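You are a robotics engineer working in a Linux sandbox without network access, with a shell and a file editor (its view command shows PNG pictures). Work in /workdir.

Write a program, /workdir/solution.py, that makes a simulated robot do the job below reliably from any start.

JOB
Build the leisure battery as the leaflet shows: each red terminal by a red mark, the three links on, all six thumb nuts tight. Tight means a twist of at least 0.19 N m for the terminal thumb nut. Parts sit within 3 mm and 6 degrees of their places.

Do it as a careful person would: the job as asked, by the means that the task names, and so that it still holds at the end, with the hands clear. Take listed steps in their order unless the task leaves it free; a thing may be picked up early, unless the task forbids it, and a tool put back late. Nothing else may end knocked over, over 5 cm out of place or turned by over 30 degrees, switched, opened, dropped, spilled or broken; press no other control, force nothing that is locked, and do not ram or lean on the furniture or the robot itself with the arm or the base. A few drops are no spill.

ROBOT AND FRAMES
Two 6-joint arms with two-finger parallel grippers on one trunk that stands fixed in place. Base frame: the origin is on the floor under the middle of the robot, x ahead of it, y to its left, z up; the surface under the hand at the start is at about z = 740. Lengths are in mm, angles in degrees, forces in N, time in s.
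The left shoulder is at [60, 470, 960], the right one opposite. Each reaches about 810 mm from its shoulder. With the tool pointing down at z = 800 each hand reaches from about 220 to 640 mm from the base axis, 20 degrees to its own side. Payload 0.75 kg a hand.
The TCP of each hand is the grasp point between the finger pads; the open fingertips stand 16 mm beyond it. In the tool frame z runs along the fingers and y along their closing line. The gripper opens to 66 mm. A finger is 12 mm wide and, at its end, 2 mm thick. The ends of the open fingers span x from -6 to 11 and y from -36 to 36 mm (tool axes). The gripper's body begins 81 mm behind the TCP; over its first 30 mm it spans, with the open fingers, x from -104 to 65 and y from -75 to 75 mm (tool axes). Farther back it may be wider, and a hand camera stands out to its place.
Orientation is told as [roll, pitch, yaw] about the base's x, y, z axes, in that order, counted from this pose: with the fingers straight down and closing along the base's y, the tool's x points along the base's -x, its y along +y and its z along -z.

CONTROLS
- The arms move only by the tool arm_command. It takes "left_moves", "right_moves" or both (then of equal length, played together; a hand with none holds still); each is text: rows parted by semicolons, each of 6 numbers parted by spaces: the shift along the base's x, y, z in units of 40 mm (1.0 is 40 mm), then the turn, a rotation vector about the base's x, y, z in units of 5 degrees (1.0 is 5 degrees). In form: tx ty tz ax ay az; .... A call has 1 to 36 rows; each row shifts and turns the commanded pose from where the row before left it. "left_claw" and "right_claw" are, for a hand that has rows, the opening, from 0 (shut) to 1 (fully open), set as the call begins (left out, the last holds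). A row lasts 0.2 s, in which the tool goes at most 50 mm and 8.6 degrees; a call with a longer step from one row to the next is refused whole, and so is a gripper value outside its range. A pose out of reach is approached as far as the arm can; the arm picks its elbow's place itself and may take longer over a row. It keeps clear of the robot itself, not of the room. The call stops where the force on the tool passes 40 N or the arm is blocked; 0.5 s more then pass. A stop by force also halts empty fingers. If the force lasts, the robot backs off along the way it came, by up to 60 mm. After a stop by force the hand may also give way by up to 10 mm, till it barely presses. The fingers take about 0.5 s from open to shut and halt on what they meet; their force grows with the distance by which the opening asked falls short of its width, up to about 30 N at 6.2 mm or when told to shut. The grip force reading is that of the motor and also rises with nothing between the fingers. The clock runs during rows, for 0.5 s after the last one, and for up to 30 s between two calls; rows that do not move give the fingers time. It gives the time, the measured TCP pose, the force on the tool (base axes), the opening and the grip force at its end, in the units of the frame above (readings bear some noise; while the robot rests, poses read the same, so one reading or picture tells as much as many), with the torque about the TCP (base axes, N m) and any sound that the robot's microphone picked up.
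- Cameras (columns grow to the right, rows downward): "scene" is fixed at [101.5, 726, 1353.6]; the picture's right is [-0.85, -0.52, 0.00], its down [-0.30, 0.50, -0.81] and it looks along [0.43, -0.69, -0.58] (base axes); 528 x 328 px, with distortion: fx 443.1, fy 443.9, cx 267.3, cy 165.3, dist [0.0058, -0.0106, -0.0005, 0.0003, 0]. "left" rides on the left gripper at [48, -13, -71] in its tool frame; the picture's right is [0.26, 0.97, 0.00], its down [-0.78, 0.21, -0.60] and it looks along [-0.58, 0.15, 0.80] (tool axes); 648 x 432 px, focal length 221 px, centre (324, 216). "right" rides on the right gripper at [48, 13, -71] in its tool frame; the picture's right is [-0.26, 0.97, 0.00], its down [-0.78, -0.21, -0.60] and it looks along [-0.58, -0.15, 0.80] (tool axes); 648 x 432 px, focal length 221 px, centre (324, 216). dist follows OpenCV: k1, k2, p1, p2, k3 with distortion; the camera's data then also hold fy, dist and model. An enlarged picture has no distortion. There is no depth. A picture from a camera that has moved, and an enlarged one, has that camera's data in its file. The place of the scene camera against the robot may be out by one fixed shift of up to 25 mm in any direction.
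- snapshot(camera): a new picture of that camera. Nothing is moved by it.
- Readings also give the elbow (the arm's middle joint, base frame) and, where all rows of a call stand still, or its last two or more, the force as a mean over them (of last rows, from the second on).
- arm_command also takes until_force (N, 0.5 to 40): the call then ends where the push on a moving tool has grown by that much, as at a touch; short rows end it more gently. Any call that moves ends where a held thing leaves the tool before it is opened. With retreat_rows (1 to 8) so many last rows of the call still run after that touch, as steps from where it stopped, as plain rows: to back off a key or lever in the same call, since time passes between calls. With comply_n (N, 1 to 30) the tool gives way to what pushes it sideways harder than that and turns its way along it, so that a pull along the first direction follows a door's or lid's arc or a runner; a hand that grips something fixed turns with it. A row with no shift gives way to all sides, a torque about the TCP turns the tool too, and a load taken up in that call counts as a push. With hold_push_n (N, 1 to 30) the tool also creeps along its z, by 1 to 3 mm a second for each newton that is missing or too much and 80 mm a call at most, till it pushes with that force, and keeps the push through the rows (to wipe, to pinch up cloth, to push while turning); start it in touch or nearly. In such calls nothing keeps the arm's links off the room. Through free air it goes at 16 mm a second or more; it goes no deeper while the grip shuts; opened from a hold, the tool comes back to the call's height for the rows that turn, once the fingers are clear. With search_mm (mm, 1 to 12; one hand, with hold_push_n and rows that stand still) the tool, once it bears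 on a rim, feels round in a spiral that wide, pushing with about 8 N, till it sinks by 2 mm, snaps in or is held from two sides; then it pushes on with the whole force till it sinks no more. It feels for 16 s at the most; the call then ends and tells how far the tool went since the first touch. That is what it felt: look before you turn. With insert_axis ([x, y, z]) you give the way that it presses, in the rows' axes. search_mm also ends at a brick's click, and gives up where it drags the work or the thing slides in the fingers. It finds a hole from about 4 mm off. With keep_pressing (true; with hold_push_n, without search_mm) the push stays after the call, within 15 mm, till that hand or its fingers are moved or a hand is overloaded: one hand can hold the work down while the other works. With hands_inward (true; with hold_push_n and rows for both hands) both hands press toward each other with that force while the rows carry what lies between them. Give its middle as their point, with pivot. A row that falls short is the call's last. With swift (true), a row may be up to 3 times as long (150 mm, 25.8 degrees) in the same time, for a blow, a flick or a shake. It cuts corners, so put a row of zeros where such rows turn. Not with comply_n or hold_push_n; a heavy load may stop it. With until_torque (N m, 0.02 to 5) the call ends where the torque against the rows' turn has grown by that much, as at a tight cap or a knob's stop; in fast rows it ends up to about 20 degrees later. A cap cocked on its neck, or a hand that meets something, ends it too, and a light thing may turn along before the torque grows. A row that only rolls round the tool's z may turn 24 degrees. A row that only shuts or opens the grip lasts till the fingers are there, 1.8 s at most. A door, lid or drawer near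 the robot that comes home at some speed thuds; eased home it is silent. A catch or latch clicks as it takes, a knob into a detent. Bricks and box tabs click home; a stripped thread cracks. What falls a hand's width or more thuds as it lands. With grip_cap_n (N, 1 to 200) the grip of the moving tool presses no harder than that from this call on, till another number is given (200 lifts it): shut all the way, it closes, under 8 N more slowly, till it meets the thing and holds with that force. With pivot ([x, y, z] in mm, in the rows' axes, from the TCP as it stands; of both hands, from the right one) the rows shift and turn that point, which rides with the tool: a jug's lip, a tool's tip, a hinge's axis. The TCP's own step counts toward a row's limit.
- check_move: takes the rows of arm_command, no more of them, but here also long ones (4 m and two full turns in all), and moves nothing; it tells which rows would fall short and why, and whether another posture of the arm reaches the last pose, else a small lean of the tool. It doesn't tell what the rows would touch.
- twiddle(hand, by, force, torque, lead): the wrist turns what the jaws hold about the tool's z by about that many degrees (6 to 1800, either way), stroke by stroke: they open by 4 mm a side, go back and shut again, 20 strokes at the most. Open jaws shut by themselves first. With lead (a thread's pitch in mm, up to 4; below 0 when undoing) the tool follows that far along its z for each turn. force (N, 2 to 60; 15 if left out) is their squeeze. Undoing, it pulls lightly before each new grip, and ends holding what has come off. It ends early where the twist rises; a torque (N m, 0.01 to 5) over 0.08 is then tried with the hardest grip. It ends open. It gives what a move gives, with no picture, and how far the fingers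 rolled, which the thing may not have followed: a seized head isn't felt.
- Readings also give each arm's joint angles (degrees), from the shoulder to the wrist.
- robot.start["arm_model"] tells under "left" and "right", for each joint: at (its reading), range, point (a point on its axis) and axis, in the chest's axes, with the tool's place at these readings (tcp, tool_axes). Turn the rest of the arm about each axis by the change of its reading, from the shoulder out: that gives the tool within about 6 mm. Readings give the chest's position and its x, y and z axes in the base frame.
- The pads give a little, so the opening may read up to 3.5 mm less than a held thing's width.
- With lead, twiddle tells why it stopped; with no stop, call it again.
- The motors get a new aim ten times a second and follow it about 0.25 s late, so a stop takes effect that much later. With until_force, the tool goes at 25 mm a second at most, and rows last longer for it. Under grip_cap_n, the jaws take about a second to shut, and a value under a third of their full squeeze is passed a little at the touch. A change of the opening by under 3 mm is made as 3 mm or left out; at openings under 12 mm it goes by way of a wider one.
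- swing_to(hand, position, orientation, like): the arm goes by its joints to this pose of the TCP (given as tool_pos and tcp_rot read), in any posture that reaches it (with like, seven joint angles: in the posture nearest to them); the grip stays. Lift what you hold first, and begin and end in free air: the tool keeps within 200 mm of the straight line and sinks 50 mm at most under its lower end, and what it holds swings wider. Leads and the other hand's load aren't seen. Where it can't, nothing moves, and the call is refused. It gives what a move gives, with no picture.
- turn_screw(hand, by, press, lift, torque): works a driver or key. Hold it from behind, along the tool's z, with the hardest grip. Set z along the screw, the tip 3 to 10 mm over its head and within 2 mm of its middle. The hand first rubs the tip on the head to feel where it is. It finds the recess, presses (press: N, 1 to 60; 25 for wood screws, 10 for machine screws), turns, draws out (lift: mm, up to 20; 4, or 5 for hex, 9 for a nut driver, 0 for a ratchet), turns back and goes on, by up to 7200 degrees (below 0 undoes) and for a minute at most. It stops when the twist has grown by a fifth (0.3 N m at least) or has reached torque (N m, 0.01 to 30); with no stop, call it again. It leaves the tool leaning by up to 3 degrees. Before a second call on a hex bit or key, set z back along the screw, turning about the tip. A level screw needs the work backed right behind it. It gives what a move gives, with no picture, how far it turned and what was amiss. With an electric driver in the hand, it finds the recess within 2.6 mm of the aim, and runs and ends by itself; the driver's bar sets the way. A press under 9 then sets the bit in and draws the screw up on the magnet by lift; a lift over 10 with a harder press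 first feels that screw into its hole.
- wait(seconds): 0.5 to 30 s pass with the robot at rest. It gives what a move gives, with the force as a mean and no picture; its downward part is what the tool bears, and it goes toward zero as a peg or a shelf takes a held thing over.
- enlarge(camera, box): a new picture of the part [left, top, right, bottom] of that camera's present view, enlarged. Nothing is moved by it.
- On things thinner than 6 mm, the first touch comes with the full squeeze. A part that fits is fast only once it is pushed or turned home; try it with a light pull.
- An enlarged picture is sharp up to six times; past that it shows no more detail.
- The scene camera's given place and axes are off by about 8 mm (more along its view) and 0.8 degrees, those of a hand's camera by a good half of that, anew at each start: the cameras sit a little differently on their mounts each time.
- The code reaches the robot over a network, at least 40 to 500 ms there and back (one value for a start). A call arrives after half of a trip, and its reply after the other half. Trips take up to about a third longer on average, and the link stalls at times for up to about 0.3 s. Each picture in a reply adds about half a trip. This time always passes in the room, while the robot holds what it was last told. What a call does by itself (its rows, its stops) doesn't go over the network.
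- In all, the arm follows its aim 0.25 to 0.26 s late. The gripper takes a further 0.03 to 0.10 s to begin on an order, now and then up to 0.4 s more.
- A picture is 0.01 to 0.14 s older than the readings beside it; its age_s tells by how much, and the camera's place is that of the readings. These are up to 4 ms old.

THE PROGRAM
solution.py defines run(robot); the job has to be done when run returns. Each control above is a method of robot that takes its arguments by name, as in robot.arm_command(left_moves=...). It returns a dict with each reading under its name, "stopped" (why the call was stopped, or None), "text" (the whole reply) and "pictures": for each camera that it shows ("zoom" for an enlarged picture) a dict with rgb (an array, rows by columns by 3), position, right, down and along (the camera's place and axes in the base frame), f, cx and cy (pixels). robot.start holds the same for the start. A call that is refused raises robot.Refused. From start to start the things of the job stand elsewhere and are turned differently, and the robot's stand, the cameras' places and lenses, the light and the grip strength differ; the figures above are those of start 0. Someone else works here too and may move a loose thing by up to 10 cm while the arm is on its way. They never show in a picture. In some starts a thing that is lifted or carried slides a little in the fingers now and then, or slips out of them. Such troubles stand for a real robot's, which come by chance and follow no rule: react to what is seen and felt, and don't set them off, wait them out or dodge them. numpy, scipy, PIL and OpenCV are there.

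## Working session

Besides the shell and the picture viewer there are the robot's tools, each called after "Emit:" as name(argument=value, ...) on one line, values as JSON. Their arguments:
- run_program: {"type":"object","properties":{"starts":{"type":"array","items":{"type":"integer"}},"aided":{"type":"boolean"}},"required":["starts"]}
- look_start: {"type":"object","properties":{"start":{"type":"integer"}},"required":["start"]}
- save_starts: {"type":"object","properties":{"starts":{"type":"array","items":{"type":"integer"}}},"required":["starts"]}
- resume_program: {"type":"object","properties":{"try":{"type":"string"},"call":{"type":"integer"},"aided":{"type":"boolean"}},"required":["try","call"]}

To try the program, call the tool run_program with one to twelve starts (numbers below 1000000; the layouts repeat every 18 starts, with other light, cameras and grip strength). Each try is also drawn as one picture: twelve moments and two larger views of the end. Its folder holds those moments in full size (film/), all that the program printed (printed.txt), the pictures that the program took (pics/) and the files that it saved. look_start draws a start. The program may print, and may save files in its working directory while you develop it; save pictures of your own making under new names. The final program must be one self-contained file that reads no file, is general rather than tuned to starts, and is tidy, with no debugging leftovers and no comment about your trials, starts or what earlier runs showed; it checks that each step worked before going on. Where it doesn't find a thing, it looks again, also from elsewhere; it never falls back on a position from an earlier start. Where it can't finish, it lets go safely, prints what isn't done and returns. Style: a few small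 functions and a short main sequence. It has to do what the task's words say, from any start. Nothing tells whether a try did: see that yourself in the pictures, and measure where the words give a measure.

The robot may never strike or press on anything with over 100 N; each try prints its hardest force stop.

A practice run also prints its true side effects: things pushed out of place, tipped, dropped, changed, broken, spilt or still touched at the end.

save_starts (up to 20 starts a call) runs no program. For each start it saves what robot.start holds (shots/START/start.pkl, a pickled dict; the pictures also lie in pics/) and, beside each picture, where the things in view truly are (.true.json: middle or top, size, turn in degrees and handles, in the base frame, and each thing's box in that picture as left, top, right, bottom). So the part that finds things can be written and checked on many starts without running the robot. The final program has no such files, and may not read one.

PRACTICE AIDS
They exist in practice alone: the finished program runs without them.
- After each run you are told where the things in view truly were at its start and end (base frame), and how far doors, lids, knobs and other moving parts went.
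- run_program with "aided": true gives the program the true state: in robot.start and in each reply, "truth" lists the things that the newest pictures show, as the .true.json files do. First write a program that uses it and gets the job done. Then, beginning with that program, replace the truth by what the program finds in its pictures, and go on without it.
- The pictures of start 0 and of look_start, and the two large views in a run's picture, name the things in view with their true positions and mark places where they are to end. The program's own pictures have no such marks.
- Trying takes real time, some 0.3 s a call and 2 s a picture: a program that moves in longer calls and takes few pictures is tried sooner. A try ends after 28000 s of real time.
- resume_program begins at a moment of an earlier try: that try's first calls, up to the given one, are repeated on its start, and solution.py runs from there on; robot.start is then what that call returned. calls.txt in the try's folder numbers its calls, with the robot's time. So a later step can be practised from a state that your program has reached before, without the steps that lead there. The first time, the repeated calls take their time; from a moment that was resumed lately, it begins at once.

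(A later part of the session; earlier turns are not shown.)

```bash
cd /workdir; sed -n 560,1100p dev/final.py
```

```text
    peaks = np.argwhere((response == cv2.dilate(response, np.ones((9, 9)))) & (response > least * 0.4))
    places = [corner + p * grain for p in sorted(peaks, key=lambda p: -response[tuple(p)])]
    return [p for p in places if np.linalg.norm(p - middle) < radius][:30]


class Sighting:
    """A shape fitted in a view."""

    def __init__(self, view, shape, pose, others=()):
        self.view, self.shape, self.in_camera = view, shape, view.to_camera @ pose
        self.share, self.count = match(view, shape, pose, others)
        self.score = (self.share - 0.72) * self.count
        self.sure = self.share > 0.75 and self.count > min(view.outlined(shape.edges, pose).sum() / 2, 70)

    @property
    def pose(self):
        return self.view.camera @ self.in_camera

    @property
    def footing(self):
        """Where it stands on the table, going by its bearing alone."""
        eye, top = self.view.camera[:3, 3], apply(self.pose, self.shape.middle)
        x, y, _ = eye + (top - eye) * (TABLE + self.shape.middle[2] - eye[2]) / (top[2] - eye[2])
        return upright(x, y, yaw_of(self.pose))


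def spot(view, shape, middle, radius, others=(), floor=TABLE, tilts=((0, 0),)):
    """The things of that shape that stand on the floor near the middle, with one of the tilts; the surest first."""
    key, _, size, least = shape.key
    width, found = float(np.clip(size / 5, 1.5, 4)), []
    nudges = np.array(list(product(range(-shape.nudges, shape.nudges + 1), repeat=2)))[::2] * width * 0.8
    turned = [upright(0, 0, yaw, key[2]) @ spin(*tilt) @ inv(shift(*key))
              for yaw, tilt in product(range(0, shape.turns, 5), tilts)]
    tries = np.vstack([shift(*nudge) @ turned for nudge in nudges])
    for seed in seeds(view, shape, middle, radius + np.hypot(*key[:2]), floor):
        poses = shift(*seed, floor) @ tries
        scores = rough_scores(view, shape.edges[::3], poses, width)
        if scores.max() > least:
            guess, reaches = poses[np.argmax(scores)], np.array([2.5, 1.6, 1, 0.6, 0.4]) * width
            pose = fit(view, shape, guess, standing(view, guess, 2.5 * len(tilts)), reaches, others)
            found.append(Sighting(view, shape, pose, others))
    return sorted((s for s in found if s.sure), key=lambda s: -s.score)


def track(view, shape, guess, others=(), lean=2.5, height=8.0):
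    """Fits the shape where it should be; if it is not quite there, from a ring of places around that."""
    prior, wide, found = standing(view, guess, lean, height), min(np.ptp(shape.edges[:, 0]) / 8, 8.0), []
    for x, y, reach in [(0, 0, 2.5), *product((0, wide, -wide), (0, wide, -wide), [wide])]:
        pose = fit(view, shape, shift(x, y) @ guess, prior, (reach, 0.6 * reach, 2, 1.2, 0.7), others)
        found.append(Sighting(view, shape, pose, others))
        if found[-1].share > 0.88:
            break
    return max(found, key=lambda s: (s.share - 0.5) * s.count)


def calibrate(arm, views):
    """Finds where the camera sits on the hand from the outline of the fingertips in pictures of one framing."""
    view = views[0]
    kept, view.rgb = view.rgb, np.max([v.rgb for v in views], axis=0)
    view.clear[:] = 1
    edges, start = finger_shape(view.gap).edges, view.tool
    offsets = np.mgrid[-13:14:1.3, -10:11:1.3, -18:19:2.5].reshape(3, -1).T
    poses = np.array([view.camera @ frame(d) @ inv(arm.mount) for d in offsets])
    pose = poses[np.argmax(rough_scores(view, edges, poses, 0.9))]

    def prior(guess):
        return turn_of(guess[:3, :3] @ start[:3, :3].T) / 0.4, np.c_[np.zeros((3, 3)), np.eye(3) / 0.4]
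    for reach in (1.5, 1.0, 0.6, 0.4):
        pose = settle(view, edges, pose, reach, prior)
    if np.mean(abs(seek_edges(view, edges, pose, 0.5)[2]) < 2) < 0.8:
        raise Trouble("the %s camera does not see its fingertips" % arm.side)
    arm.mount, arm.calibrated, view.rgb = inv(pose) @ view.camera, True, kept


def look(arm, points=None):
    """Takes a picture with the arm's camera, enlarged to frame the points if any are given."""
    if points is None:
        return View(arm, arm.robot.snapshot(camera=arm.side)["pictures"][arm.side])
    p = apply(inv(arm.pose @ arm.mount), points)
    pixels = np.clip(p[:, :2] / np.maximum(p[:, 2:], 1) * 221 + (324, 216), 0, (648, 432))
    low, high = pixels.min(0), pixels.max(0)
    half = np.array([3, 2]) * int(np.clip(np.ceil(max((high - low) / (6, 4))), 27, 108))
    middle = np.clip(np.round((low + high) / 2), half, (648, 432) - half).astype(int)
    box = [int(v) for v in (*(middle - half), *(middle + half))]
    return View(arm, arm.robot.enlarge(camera=arm.side, box=box)["pictures"]["zoom"])


def group(sightings, radius):
    """Sorts sightings into those of one and the same thing, the surest first, one to a view."""
    groups = []
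    for s in sorted(sightings, key=lambda s: -s.score):
        at = s.footing
        near = [g for g in groups if g[0][0].shape.kind == s.shape.kind
                and (apart(g[0][1], at) < radius or s.shape.kind == "case")]
        if not near:
            groups.append([(s, at)])
            continue
        nearest = min(near, key=lambda g: apart(g[0][1], at))
        if all(other.view is not s.view for other, _ in nearest):
            nearest.append((s, at))
    return [[s for s, _ in g] for g in groups]


def tune(arms, views, groups):
    """Finds the joint biases with which the things stand level on the table, and in one place from all views."""
    def misses(biases):
        for arm, bias in zip(arms, biases.reshape(-1, 6)):
            arm.bias = arm.usual_bias = bias
        for view in views:
            view.follow(view.arm.bias)
        out = [biases / np.tile([1, 1, 1.5, 2.5, 2.5, 3], len(arms))]
        for sightings in groups:
            places = np.array([s.footing[:2, 3] for s in sightings])
            out.append((places - places.mean(0)).ravel() / 2.5)
            for s in sightings:
                pose, grain = s.pose, s.in_camera[2, 3] / s.view.f
                doubt = grain * {"case": 1, "cell": 3}.get(s.shape.kind, 12)
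                out.append(np.r_[np.degrees(pose[:2, 2]) / (0.4 * doubt), (pose[2, 3] - TABLE) / (2 * doubt)])
        return np.concatenate(out)
    misses(optimize.least_squares(misses, np.concatenate([a.bias for a in arms]), loss="cauchy", max_nfev=15).x)


def level(sighting, height=TABLE):
    """Corrects the arm's joint bias so that the thing seen stands upright at that height."""
    view, doubt = sighting.view, np.diag([0, 0.4, 0.6, 1, 1, 0])

    def miss(bias):
        view.follow(bias)
        return np.r_[sighting.pose[:2, 2] * 500, sighting.pose[2, 3] - height]
    bias = view.arm.usual_bias
    slopes = np.array([miss(bias + row * 0.1) - miss(bias) for row in doubt]).T * 10
    view.arm.bias = bias - doubt @ np.linalg.pinv(slopes) @ miss(bias)
    view.follow(view.arm.bias)


# ---------------------------------------------------------------- what is on the table

GRID, CORNER, CELLS_ACROSS = 4.0, np.array([60.0, -720.0]), (200, 380)
PLATE_EDGE, PLATE_HEIGHT = 178.0, 91.0
WANTED = {"cell": 4, "minus cell": 1, "link cell": 2, "plus cell": 1, "link": 3, "nut": 6}
LOOKOUTS = (((250, 370, 1060, 0, 3), (250, 130, 1060, 0, 3), (410, 130, 1040, 0, -8), (470, 350, 1060, 0, -8)),
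            ((330, 480, 1040, 0, 0), (300, 250, 1000, 150, 0), (260, 60, 1000, 0, 8), (400, 70, 1000, -35, -10),
             (480, 220, 1000, -30, -10), (540, 420, 1020, 0, -10)))


class Thing:
    """A thing of the job; home is where it was last taken from, seat its pose in the case once it is there."""

    def __init__(self, shape, pose):
        self.shape, self.pose, self.home, self.seat = shape, pose, pose, None

    @property
    def raised(self):
        return bool(self.pose[2, 3] > TABLE + FLOOR / 2)

    def corners(self, margin=0.0):
        low, high = self.shape.blocks[:, 0].min(0) - margin, self.shape.blocks[:, 1].max(0) + margin
        return apply(self.pose, list(product(*zip(low, high))))


def grid_index(points):
    index = np.round((np.asarray(points)[..., :2] - CORNER) / GRID).astype(int)
    return tuple(np.moveaxis(np.clip(index, 0, np.array(CELLS_ACROSS) - 1), -1, 0))


def fill(image, corners, value):
    return cv2.fillConvexPoly(image, cv2.convexHull(np.round(corners).astype(np.int32)), value)


def covered(points):
    """The part of the map that lies within the outline round the points."""
    return fill(np.zeros(CELLS_ACROSS, np.uint8), (points[:, 1::-1] - CORNER[::-1]) / GRID, 1) > 0


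def wood(view):
    """Where the picture shows the table's wood, and where it is too bright to tell."""
    red, green, blue = np.moveaxis(view.rgb, -1, 0) + 1e-3
    warm = (red > 0.3) & (green > 0.66 * red) & (green < 1.03 * red) & (blue > 0.3 * red)
    usual = np.median(np.append((blue / red)[warm & (blue < 0.72 * red)], 0.6))
    woody = warm & (blue < min(1.3 * usual, 0.84) * red)
    return woody, ~woody & (red > 0.95) & (green > 0.95) & (blue < 0.95)


class Bench:
    """The arms, the things of the job, where the table is bare, and the part of it that is safe to use."""

    def __init__(self, robot):
        self.arms = self.left, self.right = Arm(robot, "left"), Arm(robot, "right")
        self.things, self.case, self.surveys, self.refuted = [], None, 0, []
        self.bare, self.once_bare, self.usable = np.zeros((3, *CELLS_ACROSS), bool)

    def loose(self):
        return [t for t in self.things if t.seat is None and t.shape not in FALLEN]

    def seated(self):
        return [t for t in self.things if t.seat is not None]

    def battery(self, without=None):
        """The case with all that sits in it, as one shape."""
        parts = [(t.shape, frame(t.seat[:3, 3]) if t.shape is NUT else t.seat)
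                 for t in self.seated() if t is not without]
        return joined([(CASE, np.eye(4))] + [p for p in parts if p[0].heavy], [p for p in parts if not p[0].heavy])

    def note(self, thing, pose):
        thing.pose = pose
        for part in self.seated():
            part.pose = self.case.pose @ part.seat

    def park(self, arm, claw=None):
        if arm.pose[2, 3] < 950:
            arm.move(shift(z=960 - arm.pose[2, 3]) @ arm.pose, step=45)
        arm.move(upright(300, 420 * arm.sign, 0, 1070) @ DOWN, step=45, claw=claw)

    def look_round(self, arm, lookouts):
        """Takes a wide and an enlarged picture from each lookout, which lie a little elsewhere at each survey."""
        wide, near = [], []
        aside = shift(15 * np.sin(2 * self.surveys), 25 * np.sin(3.9 * self.surveys))
        for x, y, z, yaw, pitch in lookouts:
            arm.move(aside @ upright(x, y * arm.sign, yaw * arm.sign, z) @ spin(y=pitch) @ DOWN, step=45)
            wide.append(look(arm))
            near.append(look(arm, apply(arm.pose @ arm.mount, [(-160, -215, 221), (160, 0, 221)])))
        self.park(arm)
        if not arm.calibrated:
            calibrate(arm, wide)
        for view in wide + near:
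            view.refresh()
        return wide + near

    def survey(self):
        """Looks the table over with both hands, from further places if something is missing."""
        views, sightings, seated = [], [], [t.shape.kind for t in self.seated()]
        shapes = (*CELLS, LINK, NUT, *(FALLEN if self.case else ()))
        shapes = [s for s in shapes if seated.count(s.kind) < WANTED[s.kind]] + [self.battery()]
        for arm in self.arms:
            arm.bias = arm.usual_bias
            self.park(arm, 66)
        for lookouts in LOOKOUTS:
            for view in self.look_round(self.left, lookouts) + self.look_round(self.right, lookouts):
                views.append(view)
                sightings += [s for shape in shapes for s in spot(view, shape, (420, view.camera[1, 3]), 380)]
            for radius in () if self.case else (45, 25, 15):
                tune(self.arms, views, group(sightings, radius))
            things = self.identify(group(sightings, 15))
            if len(things) > WANTED["cell"] + WANTED["link"] + WANTED["nut"]:
                break
        self.surveys += 1
        if not things:
            raise Trouble("the case is not to be seen")
        self.things, self.case = things, things[0]
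        self.note(self.case, self.case.pose)
        self.map_table(views)

    def doubts(self, shape, pose):
        """How often a close look has found no such thing at that place."""
        return sum(s is shape and apart(p, pose) < 15 for s, p in self.refuted)

    def support(self, sighting, group):
        """How well the sightings of a thing agree with this one; less where a close look has refuted it."""
        shape, pose = sighting.shape, sighting.footing
        votes = sum(s.score for s in group if s.shape is shape and abs(turned_by(pose, s.pose, shape.turns)) < 20)
        return votes / 3 ** self.doubts(shape, pose)

    def identify(self, groups):
        """The case, what is known to sit in it, and the things that stand or lie outside it."""
        found = [max(((self.support(s, g) * (s.share > 0.8), s.score, s) for s in g), key=lambda f: f[:2])
                 for g in groups]
        found = [f[2] for f in sorted(found, key=lambda f: (f[2].shape.kind == "case", f[0]), reverse=True)]
        if not found or found[0].shape.kind != "case":
            return []
        things = [Thing(CASE, found[0].footing), *self.seated()]
        taken, solid = covered(things[0].corners()), [(self.battery(), things[0].pose)]
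        for best in found[1:]:
            shape, place = best.shape, grid_index(best.footing[:2, 3])
            kin = [t.shape for t in things if t.shape.kind == shape.kind]
            wanted = len(kin) < WANTED[shape.kind] and kin.count(shape) < WANTED.get(shape.name, 6)
            likely = best.share > 0.8 and abs(best.pose[2, 3] - TABLE) < 30 and not taken[place]
            hidden = self.case and best.view.hidden(apply(best.footing, [shape.middle]), solid)[0]
            if wanted and likely and not hidden and (shape not in FALLEN or self.once_bare[place]):
                things.append(Thing(shape, best.footing))
                solid.append((shape, best.footing))
        return things

    def map_table(self, views):
        """Bare is the wood that joins up with the places of the things; usable is what of it lies among them."""
        seen, bare = np.zeros((2, *CELLS_ACROSS), np.float32)
        for view in views:
            woody, glaring = wood(view)
            clear = view.clear * ~glaring
            for thing in self.things:
                fill(clear, view.pixels(thing.corners(5)), 0)
            seen += view.from_above(clear, TABLE, CORNER, CELLS_ACROSS, GRID)
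            bare += view.from_above(clear * woody, TABLE, CORNER, CELLS_ACROSS, GRID)
        distance, nearest = ndimage.distance_transform_edt(seen == 0, return_indices=True)
        places = np.any([covered(t.corners(12)) for t in self.things], axis=0)
        bare = ndimage.binary_closing((bare > 0.55 * seen)[tuple(nearest)] & (distance < 45 / GRID) | places)
        corners = np.vstack([t.corners() for t in self.things])
        among = self.usable | covered(np.array(list(product(*zip(corners.min(0) - 30, corners.max(0) + 30)))))
        bare |= among & ndimage.binary_closing(bare, iterations=4)
        self.bare = ndimage.binary_propagation(places, mask=ndimage.binary_opening(bare, iterations=3) | places)
        self.usable, self.once_bare = among & self.bare, self.once_bare | self.bare

    def terrain(self, without=(), margin=5.0):
        """How high things stand over the table, and which thing that is (-1: none of the job).
        What is not bare table may rise as steeply as the leaflet; the robot's plate and shoulders border it."""
        inside = ndimage.distance_transform_edt(~self.bare) * GRID
        heights, owners = np.where(self.bare, -20, np.minimum(20 + 1.75 * inside, 270)), np.full(CELLS_ACROSS, -1)
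        heights[:int((PLATE_EDGE - CORNER[0]) / GRID) + 1] = PLATE_HEIGHT
        for arm in self.arms:
            heights[covered(arm.shoulder + np.array(circle(0, 0, 0, 92, "any", 12))[:, :3])] = 240
        for number, thing in enumerate(self.things):
            top = thing.corners()[:, 2].max() - TABLE
            place = covered(thing.corners(margin)) & (heights < top) & (thing not in without)
            heights[place], owners[place] = top, number
        return heights, owners


# ---------------------------------------------------------------- taking and carrying

TILTS = (0, 15, 25, 35)
CARRY_REACH = 520.0


def hand_points(gap):
    """Points on the outside of the fingers, the gripper's body and the camera, in the tool frame."""
    fingers = [(x, s * (gap / 2 + y), z) for z, xs, thick in
               ((16, (-6, 11), 3), (-10, (-11, 14), 14), (-40, (-22, 0, 21), 32), (-70, (-32, 0, 24), 45))
               for x in xs for y in (0, thick) for s in (1, -1)]
    body = product(np.linspace(-104, 65, 10), np.linspace(-75, 75, 9), (-81, -115))
    wrist = product((-50, 0, 50), (-45, 0, 45), (-160, -215))
    return np.array([*fingers, *body, *wrist, *product((35, 62), (-28, 0, 28), [-63])])


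def depths(heights, points):
    """How deep the points lie in what stands on the table (below zero: by how much they clear it)."""
    return heights[grid_index(points)] + TABLE - points[..., 2]


class Grip:
    """A way to hold a thing. pose is the tool's in the thing's frame: the fingertips at the height tips, the pads
    over the place at; clear is how far the hand has to rise for the fingertips to be over the thing's top;
    landing is how the thing is turned as it is put down."""

    def __init__(self, yaw, tilt, tips, width, opening, clear, at=(0, 0), reach=np.inf):
        pose = spin(z=yaw) @ spin(y=-tilt) @ DOWN
        lowest = apply(pose, [(-3, 0, 16), (9, 0, 16)])[:, 2].min()
        self.pose = frame(np.r_[at - apply(pose, (2.5, 0, 11))[:2], tips - lowest], pose[:3, :3])
        self.width, self.opening, self.clear, self.reach, self.landing = width, opening, clear, reach, np.eye(4)
        self.hand, self.awkward = apply(self.pose, hand_points(opening)), abs(tilt) + 0.15 * np.hypot(*at)
        self.missed = []

    def cost(self, arm, pose, heights):
        """How awkward the grip is for that arm on a thing at that pose; infinite where it can't be had."""
        misses = sum(apart(pose, place) < 20 for place in self.missed)
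        if misses > 2 or arm.distance(pose[:3, 3]) > self.reach:
            return np.inf
        tool = pose @ self.pose
        span = max(arm.span(tool), arm.span(shift(z=self.clear + 10) @ tool))
        depth = depths(heights, apply(pose, self.hand)).max() if span < 590 else np.inf
        if depth > 8:
            return np.inf
        return self.awkward + 10 * misses + 8 * max(depth + 6, 0) + max(span - 560, 0) + abs(arm.solve(tool)[5]) / 30


def turning_grips(shape, angle, tips, width, at=0, yaws=(0,)):
    """Grips on a fallen part that raise its +x side by the angle as the hand tilts over from one side to the other."""
    grips = []
    for yaw, (facing, tilt) in product(yaws, ((0, -34), (180, 45))):
        pivot = spin(z=yaw) @ shift(at, 0, 12)
        pose = pivot @ spin(y=-angle) @ inv(pivot)
        grip = Grip(yaw + facing, tilt, tips, width, width + 16, 24, pivot[:2, 3])
        grip.landing, grip.awkward = shift(z=-apply(pose, shape.edges[:, :3])[:, 2].min()) @ pose, 0
        grips.append(grip)
    return grips


FITTING_GRIPS = {
    "cell": [Grip(yaw, 0, 84.5, 16, 34, 18, reach=CARRY_REACH) for yaw in (90, -90)],
    "link": [Grip(yaw, 0, 2.5, 18, 36, 11) for yaw in (0, 180)],
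    "nut": [Grip(yaw, 0, 13.5, 25, 40, 9) for yaw in range(0, 360, 30)]}
MOVING_GRIPS = {
    "case": [Grip(yaw, tilt, 28, 4.8, 32, 20, (x, y))
             for yaw, tilt, x, y in product((90, -90), TILTS, (-64, -18, 28), (-20, 0, 20))]
    + [Grip(yaw, tilt, 28, 13.5, 40, 20, (x, y)) for yaw, tilt, x, y in product((0, 180), TILTS[:3], BAY_X, (-52, 52))],
    "cell": [Grip(yaw, tilt, 45, 40, 66, 57, (0, y)) for yaw, tilt, y in product((90, -90), TILTS, (-25, 0, 25))],
    "lying cell": [Grip(yaw, tilt, 41, 0, 40, 5) for yaw, tilt in product(range(0, 360, 90), TILTS[:2])],
    "link": [Grip(yaw, tilt, 2, 18, 38, 12) for yaw, tilt in product((0, 180), TILTS)]
    + [Grip(yaw, tilt, 4, 16, 30, 10) for yaw, tilt in product((90, -90), TILTS)],
    "nut": [Grip(yaw, tilt, 9, 25, 44, 14) for yaw, tilt in product(range(0, 360, 30), TILTS)],
    "upturned link": [Grip(yaw, tilt, 4, 18, 38, 12) for yaw, tilt in product((0, 180), TILTS)],
    "lying link": [Grip(yaw, tilt, 3, 16, 36, 18, (11, 0)) for yaw, tilt in ((0, -15), (0, -30), (180, 15), (180, 30))],
    "upturned nut": [Grip(yaw, tilt, 2, 25, 44, 22) for yaw, tilt in product(range(0, 360, 30), TILTS)],
    "lying nut": [Grip(yaw, tilt, 4, 25, 44, 22) for yaw, tilt in product((0, 180), (-20, *TILTS))]}
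MOVING_GRIPS["leaning nut"] = MOVING_GRIPS["lying nut"]
TURNING_GRIPS = {
    UPTURNED_LINK: turning_grips(UPTURNED_LINK, 106, 3, 18, 24, (0, 180)),
    LYING_LINK: turning_grips(LYING_LINK, 79, 2.5, 16, 11),
    UPTURNED_NUT: turning_grips(UPTURNED_NUT, 79, 1.5, 25, 0, range(0, 360, 30)),
    LYING_NUT: turning_grips(LYING_NUT, 79, 3, 25),
    LEANING_NUT: turning_grips(LEANING_NUT, 66, 4, 25)}
POST = np.array([53.0, 0.0, 19.8])
POST_GRIPS = [Grip(yaw, 0, 15, 16, 21, 27, POST[:2], CARRY_REACH + 20) for yaw in (0, 180)]


def travel(bench, arm, goal, claw=None):
    """Takes the hand to the goal over the top of whatever is in the way, with the other hand out of the way."""
    other = bench.right if arm is bench.left else bench.left
    if min(apart(other.pose, goal), apart(other.pose, arm.pose)) < 340 and other.pose[1, 3] * other.sign < 400:
        bench.park(other)
    points, start = hand_points(max(arm.gap, claw or 0)), arm.pose
    if arm.load:
        points = np.vstack([points, apply(arm.hold, outline(arm.load.shape))])
    heights = bench.terrain([arm.load], 16)[0]
    way = [arm.forward(q + arm.bias) for q in arm.path(arm.joints, goal, 12)]
    top = max(pose[2, 3] + depths(heights, apply(pose, points)).max() for pose in way) + 20
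    top = min(max(top, goal[2, 3], min(start[2, 3], goal[2, 3] + 60)), 1060)
    over = [shift(z=max(top - start[2, 3], 0)) @ start, shift(z=top - goal[2, 3]) @ goal]
    if arm.move(*over, claw=claw) or arm.reach(goal, 4, tries=2):
        raise Trouble("the %s arm was stopped on its way" % arm.side)


def outline(shape):
    """Points round the foot of the shape, about 10 mm apart."""
    corners = Thing(shape, np.eye(4)).corners()[[0, 2, 6, 4]]
    return np.vstack([np.linspace(a, b, int(np.linalg.norm(b - a) / 10) + 2)
                      for a, b in zip(corners, np.roll(corners, 1, 0))])


def locate(bench, arm, thing, least=0.75):
    """Finds the thing in a close picture and levels the arm's bias on it."""
    view = look(arm, thing.corners(22))
    others = [(t.shape, t.pose) for t in bench.things if t is not thing]
    best = track(view, thing.shape, thing.pose, others, 1.5)
    if best.share < 0.8:
        best = (spot(view, thing.shape, thing.pose[:2, 3], 25, others) or [best])[0]
    turned = turned_by(thing.pose, best.pose, thing.shape.turns)
    rival = max(match(view, shape, best.pose, others)[0] for shape in CELLS) if thing.shape in CELLS else 0
    if best.share < max(least, rival - 0.03) or best.count < 18 or abs(turned) > 25:
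        bench.refuted.append((thing.shape, thing.pose))
        raise Trouble("the %s is not where it was" % thing.shape.name)
    if thing.raised:
        thing.pose = best.pose
    else:
        level(best)
        bench.note(thing, upright(*best.footing[:2, 3], yaw_of(thing.pose) + turned))


def approach(bench, arm, thing, grip):
    """Brings the open fingers to their place on the thing, aiming by two close pictures. Tells if they got there."""
    travel(bench, arm, shift(z=grip.clear + 25) @ thing.pose @ grip.pose, claw=grip.opening + 16)
    locate(bench, arm, thing)
    arm.reach(shift(z=grip.clear + 5) @ thing.pose @ grip.pose, 2, tries=2, claw=grip.opening)
    locate(bench, arm, thing, least=0.45 if thing.shape in FALLEN else 0.7)
    goal = thing.pose @ grip.pose
    stopped = arm.reach(goal, 1.2, (0, 0, 12), tries=4, step=10)
    if "robot's body" in arm.reply["text"]:
        stopped = arm.grasp(grip.width + 6) or arm.reach(shift(x=2) @ goal, 1.2, (0, 0, 12), tries=3, step=4)
    return not stopped and abs((inv(goal) @ arm.pose)[2, 3]) < 5


def take(bench, arm, thing, grip):
    """Closes the fingers on the thing."""
    stopped = not approach(bench, arm, thing, grip) or arm.grasp(0)
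    if stopped or not -4 < arm.gap - grip.width < 3:
        grip.missed.append(thing.pose)
        raise Trouble("the fingers missed the %s" % thing.shape.name)
    arm.load, arm.grip, arm.hold = thing, grip, inv(arm.pose) @ thing.pose
    thing.home = thing.home if thing.raised else thing.pose


def pick(bench, arm, thing, grip):
    take(bench, arm, thing, grip)
    arm.move(shift(z=20) @ arm.pose, step=10, weight=float(thing.shape.heavy))


def let_go(arm):
    """Opens the fingers and lifts them clear of what they held."""
    arm.load, arm.weight = None, 0.0
    if arm.grasp(arm.grip.opening):
        arm.grasp(arm.grip.opening)
    arm.move(shift(z=arm.grip.clear + 20) @ arm.pose, step=15)


def in_hand(view, arm, others=()):
    """Fits the held thing, which may have slid along the fingers."""
    found = []
    for slide in (0, -6, 5, -12):
        found.append(track(view, arm.load.shape, view.tool @ shift(z=slide) @ arm.hold, others, lean=4, height=4))
        if found[-1].share > 0.8:
            break
    return max(found, key=lambda s: s.share)


def put(bench, arm, pose):
    """Stands the held thing on the table at that pose."""
    thing = arm.load
    travel(bench, arm, shift(z=20) @ pose @ inv(arm.hold))
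    view = look(arm, apply(arm.pose @ arm.hold, 1.5 * outline(thing.shape) + thing.shape.middle))
    held = in_hand(view, arm)
    if held.sure:
        arm.hold = inv(view.tool) @ held.pose
    arm.move(shift(z=5) @ pose @ inv(arm.hold), step=8)
    arm.move(shift(z=-4) @ pose @ inv(arm.hold), step=4, weight=0.0)
    bench.note(thing, pose)
    let_go(arm)


def shove(bench, arm, thing, grip, way):
    """Slides a thing that is too wide for the fingers by pressing on its top."""
    approach(bench, arm, thing, grip)
    beyond = way * (1 + 10 / np.linalg.norm(way))
    arm.play([STILL] * 3 + arm.rows([shift(*beyond) @ arm.pose], 4), hold_push_n=12)
    arm.move(shift(z=30) @ arm.pose)


def drag(bench, arm, thing, grip, way):
    """Slides the thing over the table by that way."""
    goal = shift(*way) @ thing.pose
    take(bench, arm, thing, grip)
    for _ in range(4):
        arm.move(goal @ inv(arm.hold), step=8)
        if apart(arm.pose @ arm.hold, goal) < 8:
            break
    reached = arm.pose @ arm.hold
    bench.note(thing, upright(*reached[:2, 3], yaw_of(reached)))
    let_go(arm)
    locate(bench, arm, thing)


# ---------------------------------------------------------------- making room and bringing things within reach

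HANDOVER = np.array([340.0, -10.0])


def ranked_grips(arms, grips, pose, heights):
    """The arms and grips that can take a thing at that pose, as (cost, arm, grip), the handiest first."""
    options = [(grip.cost(arm, pose, heights), arm, grip) for arm in arms for grip in grips]
    return sorted((o for o in options if o[0] < np.inf), key=lambda o: o[0])


def too_far(bench, thing, pose, limit=CARRY_REACH):
    """Whether the left arm could not bear a cell at the thing's place, or over one of its bays."""
```

```bash
cd /workdir; sed -n 1100,1640p dev/final.py
```

```text
    """Whether the left arm could not bear a cell at the thing's place, or over one of its bays."""
    places = [(x, 0, 0) for x in BAY_X] if thing is bench.case else [(0, 0, 0)]
    return thing.shape.heavy and bench.left.distance(apply(pose, places)).max() > limit


def free_places(bench, thing, reserved=np.False_):
    """Poses on the usable table where the thing has room all round, the nearest first."""
    turns = range(0, 360, 45) if thing.shape in FALLEN else [0] if thing.shape is NUT else (0, 30, -30, 60, -60, 90)
    free = bench.usable & ~reserved & (bench.terrain([thing], 10)[0] < 0)
    room, edge = ndimage.distance_transform_edt(free) * GRID, outline(thing.shape)
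    places = CORNER + np.argwhere(room[::3, ::3] > 10 + abs(edge[:, :2]).max(0).min()) * 3 * GRID
    for place in sorted(places, key=lambda p: np.linalg.norm(p - thing.pose[:2, 3])):
        for turned in turns:
            pose = upright(*place, yaw_of(thing.pose) + turned)
            if room[grid_index(apply(pose, edge))].min() > 10 and not too_far(bench, thing, pose, CARRY_REACH - 12):
                yield pose


def plan_carry(bench, thing, reserved=np.False_, grips=None, then=()):
    """The arm, grip and free place to set the thing aside with; there the left arm is to have a grip of then."""
    heights = bench.terrain([thing], 12)[0]
    grips = grips or (FITTING_GRIPS.get(thing.shape.kind, ()) if thing.shape.heavy else MOVING_GRIPS[thing.shape.name])
    options = ranked_grips(bench.arms, grips, thing.pose, bench.terrain([thing])[0])[:10]
    least, best = np.inf, None
    for pose in free_places(bench, thing, reserved) if options else ():
        total, reach = apart(pose, thing.pose) / 30, bench.left.distance(pose[:3, 3])
        if total + options[0][0] + 8 > least:
            break
        if then and reach > 640:
            continue
        both_ends = [(c + g.cost(a, pose @ g.landing, heights), a, g) for c, a, g in options]
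        cost, arm, grip = min(both_ends, key=lambda o: o[0])
        if then and total + cost < least:
            total += min(reach / 5, *(g.cost(bench.left, pose, heights) for g in then))
        if total + cost < least:
            least, best = total + cost, (arm, thing, grip, pose @ grip.landing)
    return best


def carry(bench, arm, thing, grip, pose):
    pick(bench, arm, thing, grip)
    put(bench, arm, pose)


def plan_clearing(bench, blockers, swept):
    """How to carry each of the things out of the swept area, or None if they don't all find a place."""
    plans, poses = [], [thing.pose for thing in blockers]
    for thing in blockers:
        plans.append(plan_carry(bench, thing, ndimage.binary_dilation(swept, iterations=3)))
        thing.pose = plans[-1][3] if plans[-1] else thing.pose
    for thing, pose in zip(blockers, poses):
        thing.pose = pose
    return plans if all(plans) else None


def slides(bench, thing, suits):
    """Straight slides that bring the thing to a pose that suits, as (cost, things in the way, area swept, slide)."""
    heights, owners = bench.terrain([thing], 15)
    edge, start = apply(thing.pose, outline(thing.shape)), covered(thing.corners(18))
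    grips = MOVING_GRIPS.get(thing.shape.name) or MOVING_GRIPS[thing.shape.kind]
    options = ranked_grips(bench.arms, grips, thing.pose, bench.terrain([thing])[0])
    for way in np.mgrid[-306:150:12.0, -150:360:12.0, 0:1].reshape(3, -1).T:
        goal = shift(*way) @ thing.pose
        if not bench.usable[grid_index(edge + way)].all() or not suits(bench, thing, goal, heights):
            continue
        for cost, arm, grip in [o for o in options[:8] if o[1].span(shift(z=o[2].clear) @ goal @ o[2].pose) < 580][:3]:
            steps = np.linspace(0 * way, way, int(np.linalg.norm(way) / 14) + 2)[1:, None]
            points = np.vstack([edge, apply(thing.pose, grip.hand)]) + steps
            met = points[(depths(heights, points) > -5) & ~start[grid_index(points)]]
            blockers = [bench.things[k] if k >= 0 else None for k in np.unique(owners[grid_index(met)])]
            if all(t in bench.loose() and t is not bench.case and not too_far(bench, t, t.pose) for t in blockers):
                crowding = max(130 - np.linalg.norm((edge + way)[:, :2] - HANDOVER, axis=1).min(), 0)
                cost += np.linalg.norm(way) / 2 + 100 * len(blockers) + (crowding if thing is bench.case else 0)
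                yield cost, blockers, covered(points[points[..., 2] < TABLE + 110]), (arm, thing, grip, way)


def clear_a_way(bench, things, suits):
    """Picks the best slide for one of the things and carries off what is in its way. Gives that slide."""
    ways = sorted((way for thing in things for way in slides(bench, thing, suits)), key=lambda way: way[0])
    for _, blockers, swept, slide in ways[:600:3]:
        clearing = plan_clearing(bench, blockers, swept)
        if clearing is not None:
            for plan in clearing:
                carry(bench, *plan)
            return slide
    raise Trouble("there is no way to slide the %s" % things[0].shape.name)


def within_reach(bench, thing, pose, _):
    return too_far(bench, thing, pose, CARRY_REACH - 110) and not too_far(bench, thing, pose, CARRY_REACH - 18)


def gather(bench):
    """Hands over or slides the case and the cells that stand too far from the left arm."""
    for _ in range(10):
        far = [t for t in bench.loose() if too_far(bench, t, t.pose)]
        if not far:
            return
        plan = next(filter(None, (plan_carry(bench, thing) for thing in far)), None)
        if plan:
            carry(bench, *plan)
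        else:
            drag(bench, *clear_a_way(bench, far, within_reach))
    raise Trouble("the case or a cell stays out of reach")


def stand_up(bench, arm, cell, grip):
    """Raises a lying cell by its post, held so lightly that it swivels, and tips it onto its foot."""
    take(bench, arm, cell, grip)
    arm.grasp(arm.gap - 2.4)
    start = inv(cell.pose) @ arm.pose
    arc = [(3 + 93 * np.cos(a), 0, 93 * np.sin(a)) for a in np.radians([58, 70, 82, 93, 103])]
    arm.move(*(cell.pose @ shift(*(place - POST)) @ start for place in arc), step=6, weight=0.5)
    arm.move(cell.pose @ shift(*(arc[-1] - POST)) @ shift(z=-3) @ start, step=3, weight=0.0)
    let_go(arm)


def post_grips(bench, _, pose, heights):
    return ranked_grips(bench.arms, POST_GRIPS, pose, heights)


def raise_cell(bench, cell):
    """Stands a fallen cell up, or first shoves it to where its post can be gripped."""
    options = post_grips(bench, cell, cell.pose, bench.terrain([cell], 0)[0])
    if options:
        stand_up(bench, options[0][1], cell, options[0][2])
    else:
        shove(bench, *clear_a_way(bench, [cell], post_grips))


def turn_over(bench, part):
    """Gives a fallen part a quarter turn towards upright, or first takes it to where the hand has room for that."""
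    grips = TURNING_GRIPS[part.shape]
    plan = plan_carry(bench, part, grips=grips) or plan_carry(bench, part, then=grips)
    if not plan:
        raise Trouble("no hand gets at the %s" % part.shape.name)
    carry(bench, *plan)


def set_right(bench, shape):
    """Sets fallen cells on their feet again, and small parts once no upright one is left."""
    for _ in range(8):
        fallen = [t for t in bench.things if t.shape in FALLEN and t.shape.kind == shape.kind]
        if not fallen or not shape.heavy and any(t.shape is shape for t in bench.loose()):
            return
        (raise_cell if shape.heavy else turn_over)(bench, fallen[0])
        bench.survey()


def fetch(bench, shape, seat):
    """Has the left hand pick up a part of that shape. Gives the seat, turned as suits the wrist."""
    arm = bench.left
    seats = [seat @ spin(z=turned) for turned in range(0, 360, max(shape.turns, 10))]
    for _ in range(3):
        parts, options = [t for t in bench.loose() if t.shape is shape], []
        if not parts:
            raise Trouble("no loose %s is to be seen" % shape.name)
        for part in parts:
            heights = bench.terrain([part, *bench.seated() * part.raised])[0]
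            for cost, _, grip in ranked_grips([arm], FITTING_GRIPS[shape.kind], part.pose, heights):
                for tool, turned in ((bench.case.pose @ s @ grip.pose, s) for s in seats):
                    if arm.span(tool) < 590 and cost < 60:
                        roll = arm.solve(tool)[5]
                        options.append((cost + abs(roll + 160 if shape is NUT else roll) / 20, part, grip, turned))
        if options:
            cost, part, grip, turned = min(options, key=lambda option: option[0])
            pick(bench, arm, part, grip)
            return turned
        plans = (plan_carry(bench, t, then=FITTING_GRIPS[shape.kind])
                 for t in sorted(parts, key=lambda t: arm.distance(t.pose[:3, 3])))
        plan = next(filter(None, plans), None)
        if plan:
            carry(bench, *plan)
    raise Trouble("the left hand gets no hold on a %s" % shape.name)


# ---------------------------------------------------------------- parts that have dropped onto the case

ASKEW = ((0, 0), (25, 0), (-25, 0), (0, 25), (0, -25))


def sight_battery(bench, arm):
    """Takes a picture of the whole battery and notes where it stands."""
    view = look(arm, apply(bench.case.pose, list(product((-120, 120), (-60, 60), (RIM, 130)))))
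    seen = track(view, bench.battery(), bench.case.pose)
    if seen.share < 0.5:
        raise Trouble("the case is not where it was")
    level(seen)
    bench.note(bench.case, seen.footing)
    return seen


def look_over_case(bench):
    """Sightings of the battery from above, with the hand turned every way that it can."""
    for yaw in range(0, 360, 90):
        pose = bench.case.pose @ shift(-15, 0, 270) @ spin(z=yaw) @ shift(15) @ DOWN
        if bench.left.span(pose) < 595:
            travel(bench, bench.left, pose, claw=66)
            yield sight_battery(bench, bench.left)


def stray_metal(bench, seen):
    """The picture with 1 where brass or copper shows on the battery and none belongs, -1 where there is none."""
    red, green, blue = np.moveaxis(seen.view.rgb, -1, 0)
    metal = (red > 0.15) & (green > 0.45 * red) & (green < 1.1 * red) & (green > 1.35 * blue)
    telling = np.zeros_like(seen.view.clear)
    for thing in sorted([bench.case, *bench.seated()], key=lambda t: not t.shape.heavy):
        margin, pose = -2 if thing.shape.heavy else 1.5, seen.pose @ inv(bench.case.pose) @ thing.pose
        for low, high in thing.shape.blocks:
            corners = apply(pose, list(product(*zip(low - margin, high + margin))))
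            fill(telling, seen.view.pixels(corners), int(thing.shape.heavy))
    return np.where(metal, 1, np.where(green + blue < 1.3, -1, 0)).astype(np.float32) * telling * seen.view.clear


def small_stray(bench, shape, sightings):
    """About where a link or nut lies on the battery, as a pose in the case's frame; None if none does."""
    images, best, place = [stray_metal(bench, seen) for seen in sightings], 0.1, None
    for floor in (46, 85, 92):
        plane = np.mgrid[-130:130, -75:75, floor:floor + 1][..., 0].transpose(1, 2, 0)
        laid = np.mean([seen.view.sample(image, seen.view.pixels(apply(seen.pose @ shift(z=12), plane)))
                        for seen, image in zip(sightings, images)], axis=0)
        for yaw in range(0, shape.turns, 10):
            patch = fill(np.zeros((71, 71), np.float32), apply(spin(z=yaw), shape.edges[:, :3])[:, 1::-1] + 35, 1)
            scores = cv2.filter2D(laid, -1, patch / patch.sum(), borderType=cv2.BORDER_CONSTANT)
            if scores.max() > best:
                best, place = scores.max(), frame(plane.reshape(-1, 3)[scores.argmax()]) @ spin(z=yaw)
    return place


def resting_place(bench, shape, grips):
    """A free place near where the hands meet, at which the left hand has room for one of the grips."""
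    heights = bench.terrain(margin=20)[0]
    for pose, turned in product(free_places(bench, Thing(shape, upright(*HANDOVER))), (0, 180)):
        if any(grip.cost(bench.left, pose @ spin(z=turned), heights) < 30 for grip in grips):
            return pose @ spin(z=turned)
    raise Trouble("there is no free place for the %s" % shape.name)


def pocket_grips(bench, shape, place):
    """Grips on a part that lies on the battery, each as low as the posts round it allow, the lowest first."""
    blocks, grips = bench.battery().blocks, []
    for yaw, aside in product(range(0, 360, 15) if shape is NUT else (0, 180), (0, -3, 3)):
        grip = Grip(yaw, 0, 6, 8, 36, 25, turn((0, 0, yaw))[:2, 0] * aside)
        fingers = [(x, s * y, z) for x, s, (y, z) in product((-2, 3, 9), (1, -1), ((13, 16), (20, 16), (25, 4)))]
        points = apply(place @ grip.pose, fingers)[:, None]
        over = ((points > blocks[:, 0] - 1) & (points < blocks[:, 1] + 1))[..., :2].all(2)
        rise = max((over * (blocks[:, 1, 2] + 0.5 - points[..., 2])).max(), 0)
        grip.pose, grip.awkward = shift(z=rise) @ grip.pose, rise + abs(aside)
        if bench.left.span(bench.case.pose @ place @ shift(z=40) @ grip.pose) < 590:
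            grips.append(grip)
    return sorted(grips, key=lambda grip: grip.awkward)


def pluck(bench, shape, place, grip):
    """Takes a link or nut off the battery, however it lies, and lets it down on the table. Tells if it got hold."""
    arm, tool, part = bench.left, place @ grip.pose, Thing(shape, resting_place(bench, shape, [grip]))
    travel(bench, arm, bench.case.pose @ shift(z=35) @ tool, claw=grip.opening)
    sight_battery(bench, arm)
    arm.reach(bench.case.pose @ shift(z=20) @ tool, 1.5, (0, 0, 12), tries=2)
    arm.reach(bench.case.pose @ tool, 1.2, (0, 0, 12), tries=3, step=6)
    arm.grasp(0)
    if arm.gap < grip.width:
        return False
    arm.load, arm.grip, arm.hold = part, grip, inv(arm.pose) @ bench.case.pose @ place
    arm.move(shift(z=30) @ arm.pose, step=6)
    put(bench, arm, part.home)
    return True


def recover_small(bench, shape):
    """Brings a link or nut that lies on the battery back to the table, trying several grips."""
    for attempt in range(4):
        place = small_stray(bench, shape, list(look_over_case(bench)))
        grips = [] if place is None else pocket_grips(bench, shape, place)
        if not grips or pluck(bench, shape, place, grips[attempt ** 2 % len(grips)]):
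            break
    bench.survey()


def askew_cell(bench, shape, sightings):
    """The pose in the case's frame of a cell that stands on the rim or hangs in a bay's mouth; None if none does."""
    found = [(cell.score, inv(seen.pose) @ cell.pose) for seen, floor in product(sightings, (RIM, RIM - 25))
             for cell in spot(seen.view, shape, seen.pose[:2, 3], 130, [(seen.shape, seen.pose)], TABLE + floor, ASKEW)]
    found = [f for f in found if all(apart(f[1], t.seat) > 12 for t in bench.seated())]
    return max(found, key=lambda f: f[0])[1] if found else None


def recover_cell(bench, shape):
    """Notes a cell that stands askew on the case among the loose things, so that it is taken from there."""
    place = askew_cell(bench, shape, list(look_over_case(bench)))
    if place is not None:
        cell = Thing(shape, bench.case.pose @ place)
        cell.home = resting_place(bench, shape, FITTING_GRIPS[shape.kind])
        bench.things.append(cell)


# ---------------------------------------------------------------- building

TIGHT, WRIST_FRICTION = 0.19, 0.05
NUT_TURNS, WRIST_RANGE = 6.0, 165.0
LEADING, TIPPED = np.array([20.0, 45.0, 0.0]), (-6, 9)
DIP = (((-3.5, -4, -3.5), TIPPED, -9, 2.2), ((-3.5, 3, -4.5), TIPPED, -9, 1.5), ((-3, 3, -7), TIPPED, -9, 4.5),
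       ((2, 3, -8), TIPPED, -2.6, 4), ((1.5, 2, -20), (0, 0), -9, 0))


def compare(bench, arm, part, seat, least=0.5):
    """Looks at the part and the battery together; gives how far the part lies off its seat."""
    case = bench.case
    if arm.load:
        part.pose = arm.pose @ arm.hold
    middle = shift(seat[0, 3] / 2, 0, RIM) if part.shape.heavy else seat
    around = apply(case.pose @ middle, list(product((-75, 75), (-55, 55), [0])))
    view = look(arm, np.vstack([apply(part.pose, part.shape.edges[:, :3]), around]))
    battery = track(view, bench.battery(part), case.pose, [(part.shape, part.pose)])
    others = [(battery.shape, battery.pose)]
    seen = in_hand(view, arm, others) if arm.load else track(
        view, part.shape, battery.pose @ inv(case.pose) @ part.pose, others, lean=1, height=4)
    error = inv(battery.pose @ seat) @ seen.pose
    if battery.share < 0.55 or battery.count < 20:
        raise Trouble("the case is not where it was")
    if seen.share < least:
        raise Trouble("the %s is not as it should be" % part.shape.name)
    arm.hold = inv(view.tool) @ seen.pose
    level(battery)
    bench.note(case, battery.footing)
    part.pose = case.pose @ seat @ error
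    return apply(error, part.shape.middle) - part.shape.middle


def holding(bench, arm, seat, offset):
    """The tool's pose that has the held part off its seat by that offset, given in the case's axes."""
    return bench.case.pose @ frame(seat[:3, 3]) @ offset @ frame(rotation=seat[:3, :3]) @ inv(arm.hold)


def offset_from(bench, arm, seat):
    """Where the foot of the held part lies from its seat, in the case's axes."""
    return (inv(bench.case.pose) @ arm.pose @ arm.hold)[:3, 3] - seat[:3, 3]


def lower(bench, arm, seat, end, step, patience=3):
    """Creeps down towards that height over the seat, righting the aim at each step, until the part bears."""
    stalls, height = 0, offset_from(bench, arm, seat)[2]
    while height > end and stalls < patience:
        if arm.move(holding(bench, arm, seat, shift(z=height - step)), step=step):
            break
        before, height = height, offset_from(bench, arm, seat)[2]
        stalls = stalls + 1 if before - height < 1 else 0


def over_bay(bench, arm, seat, x, y, z, tipped=(0, 0)):
    """The tool's pose that has the held cell's leading corner so far off its corner of the bay's mouth."""
    tipping = shift(*LEADING) @ spin(*tipped) @ shift(*-LEADING)
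    return holding(bench, arm, seat, shift(x, y, RIM - FLOOR + z) @ tipping)


def dip(bench, arm, seat):
    """Hangs the tipped cell's low corner into the bay, brings it up against one wall, lets it down onto the rim,
    slides it to the other wall and rights the cell there. Tells if it went in."""
    corner = apply(arm.hold, LEADING @ seat[:3, :3])

    def place():
        return apply(inv(bench.case.pose) @ arm.pose, corner) - seat[:3, 3] - LEADING - (0, 0, RIM - FLOOR)
    arm.reach(over_bay(bench, arm, seat, -3.5, -5, 4, TIPPED), 1.5, corner, step=8, tries=2)
    for (x, y, z), tipped, least_x, depth in DIP:
        for _ in range(3):
            arm.move(over_bay(bench, arm, seat, x, y, min(z, place()[2] - 0.5), tipped), step=3)
            if place()[0] > least_x and place()[2] < -depth:
                break
        else:
            return False
    return offset_from(bench, arm, seat)[2] < RIM - FLOOR - 12


def insert_cell(bench, arm, seat):
    """Lets the held cell down into its bay, lifting it out and aiming anew when it catches."""
    cell = arm.load
    travel(bench, arm, over_bay(bench, arm, seat, 18, 0, 22))
    for _ in range(10):
        compare(bench, arm, cell, seat)
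        if lean_of(arm.grip.pose @ arm.hold) > 8:
            raise Trouble("the %s has swivelled in the fingers" % cell.shape.name)
        arm.reach(over_bay(bench, arm, seat, 0, -4, 10, TIPPED), 2, arm.hold[:3, 3], step=10, tries=2)
        compare(bench, arm, cell, seat)
        if dip(bench, arm, seat):
            lower(bench, arm, seat, -3, 6, 2)
            if compare(bench, arm, cell, seat)[2] < 2.5:
                return
        arm.reach(over_bay(bench, arm, seat, 3, 0, 16), 4, step=8, tries=3)
    raise Trouble("the %s does not go into its bay" % cell.shape.name)


def set_on_studs(bench, arm, seat):
    """Lowers the held link or nut onto its studs, lifting it and aiming anew when it lands on their tips.
    A nut that won't lift is held by its thread."""
    part = arm.load
    start, end, low_enough = (16, 3.5, 8.9) if part.shape is NUT else (18, 0.5, 4.4)
    travel(bench, arm, holding(bench, arm, seat, shift(z=start + 12)))
    for _ in range(10):
        if compare(bench, arm, part, seat)[2] < 10.5 and part.shape is NUT:
            return
        arm.reach(holding(bench, arm, seat, shift(z=start)), 1.5, arm.hold[:3, 3], step=10, tries=2)
        compare(bench, arm, part, seat)
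        lower(bench, arm, seat, end, 2.3)
        error = compare(bench, arm, part, seat)
        aside = np.hypot(*error[:2])
        if error[2] + aside / 2 < low_enough and aside < 2.8:
            return
        arm.reach(holding(bench, arm, seat, shift(z=start + 4)), 3, step=6, tries=2)
    raise Trouble("the %s does not go onto its stud" % part.shape.name)


def regrip(bench, arm, nut):
    """Lets go of the nut, turns the wrist back above it and comes down round it again. Gives the nut's height."""
    def over(height):
        place = apply(bench.case.pose @ nut.seat, (0, 0, height + 16))
        return upright(*place[:2], yaw_of(arm.pose @ DOWN), place[2]) @ DOWN @ shift(-2.5)
    arm.load = None
    arm.grasp(37)
    arm.roll(-WRIST_RANGE, first=arm.rows([over(33)], 8))
    height = compare(bench, arm, nut, nut.seat)[2]
    arm.move(over(height + 26), step=10)
    arm.reach(over(max(height + 13.5, 15)), 1.3, (0, 0, 12), tries=3, step=6)
    return height


def snug(arm):
    """Turns on by a few degrees at a time until the twist is well over what is asked. Gives the twist felt."""
    felt = [0.0, 0.0]
    while len(felt) < 10 and min(felt[-2:]) < 0.3 and max(felt) < 0.4 and arm.joints[5] < 168 and arm.gap > 22:
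        arm.roll(arm.joints[5] + 3)
        felt.append(arm.twist)
    return max(np.mean(sorted(felt)[-2:]), max(felt) - 0.08) - WRIST_FRICTION


def tighten(bench, arm, nut):
    """Runs the nut down stroke by stroke, slowly near the end, until it is low and the twist shows it tight."""
    turns, height = 0.0, NUT_TURNS
    for stroke in range(16):
        if stroke or not arm.load:
            height = regrip(bench, arm, nut)
        before, near_end = arm.joints[5], turns > NUT_TURNS - 1.4 or height < 0.3
        stopped = arm.roll(WRIST_RANGE, 10.5 if near_end else 24, [STILL] * 2, claw=0, until_torque=0.15)
        turns += (arm.joints[5] - before) / 360
        if stopped and snug(arm) > TIGHT:
            return let_go(arm)
    raise Trouble("the nut does not come tight")


def hover(bench, arm, part):
    """Holds the open hand over a part in the case."""
    arm.grip = min(FITTING_GRIPS[part.shape.kind], key=lambda grip: abs(arm.solve(part.pose @ grip.pose)[5]))
    travel(bench, arm, shift(z=arm.grip.clear + 20) @ part.pose @ arm.grip.pose, claw=44)


def missing(bench, shape):
    """Whether a part of that kind is neither on the table nor on its seat, and may be found on the case."""
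    count = sum(t.shape.kind == shape.kind and not bench.doubts(t.shape, t.pose) for t in bench.things)
    return count < WANTED[shape.kind] and not too_far(bench, bench.case, bench.case.pose)


def part_on(bench, arm, shape, seat):
    """The part on that seat, if there is one. Where a part is missing from the table, the seat is looked at."""
    for part in bench.seated():
        if part.shape is shape and apart(part.seat, seat) < 1:
            hover(bench, arm, part)
            return part
    if missing(bench, shape):
        part = Thing(shape, bench.case.pose @ seat @ shift(z=NUT_TURNS * (shape is NUT)))
        hover(bench, arm, part)
        with suppress(Trouble):
            error = compare(bench, arm, part, seat, least=0.8)
            if np.hypot(*error[:2]) < 3 and -3 < error[2] < (9 if shape is NUT else 3):
                part.seat = seat
                bench.things.append(part)
                return part
    return None


def install(bench, shape, seat):
    """Puts a part of that shape on that seat, unless one is there, and checks that it sits."""
    arm = bench.left
    part = part_on(bench, arm, shape, seat)
    if part is None:
        if missing(bench, shape):
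            (recover_cell if shape.heavy else recover_small)(bench, shape)
        set_right(bench, shape)
        gather(bench)
        seat = fetch(bench, shape, seat)
        part = arm.load
        (insert_cell if shape.heavy else set_on_studs)(bench, arm, seat)
        part.seat = seat
    if shape is NUT:
        tighten(bench, arm, part)
    elif arm.load:
        let_go(arm)
    if (abs(compare(bench, arm, part, part.seat)) > (3, 3, 4 if shape is NUT else 3)).any():
        raise Trouble("the %s does not sit right" % shape.name)


def free_hands(bench):
    """Stands what a hand still holds back where it was taken from, and opens both hands."""
    for arm in bench.arms:
        if arm.load and arm.load.seat is None and arm.load is not bench.case:
            arm.move(shift(z=25) @ arm.pose, step=8)
            put(bench, arm, arm.load.home)
        arm.load, arm.weight = None, 0.0
        if arm.pose[2, 3] < 950:
            arm.grasp(max(arm.gap + 12, 34))


STEPS = ([(shape, shift(x, 0, FLOOR) @ spin(z=90 - 90 * side))
          for shape, x, side in zip((MINUS_CELL, LINK_CELL, LINK_CELL, PLUS_CELL), BAY_X, STUD_SIDE)]
         + [(LINK, shift(BAY_X[bay] + 23, STUD_Y * STUD_SIDE[bay], WASHER)) for bay in range(3)]
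         + [(NUT, shift(BAY_X[bay + k], STUD_Y * STUD_SIDE[bay], WASHER + 2.5)) for bay in range(3) for k in (0, 1)])


def persist(bench, shape, seat):
    """Installs the part; after any trouble it frees the hands, looks at the table again and tries anew."""
    for attempt in range(7):
        try:
            if attempt or not bench.case:
                free_hands(bench)
                bench.survey()
            install(bench, shape, seat)
            return True
        except (Trouble, ValueError, bench.left.robot.Refused) as trouble:
            print("Looking again:", trouble)
    return False


def run(robot):
    bench, steps = Bench(robot), list(STEPS)
    while steps and persist(bench, *steps[0]):
        steps.pop(0)
    with suppress(Trouble, robot.Refused):
        free_hands(bench)
    for arm in bench.arms:
        bench.park(arm, 66)
    print("Not done: " + ", ".join(shape.name for shape, _ in steps) if steps else "The battery is built.")
```

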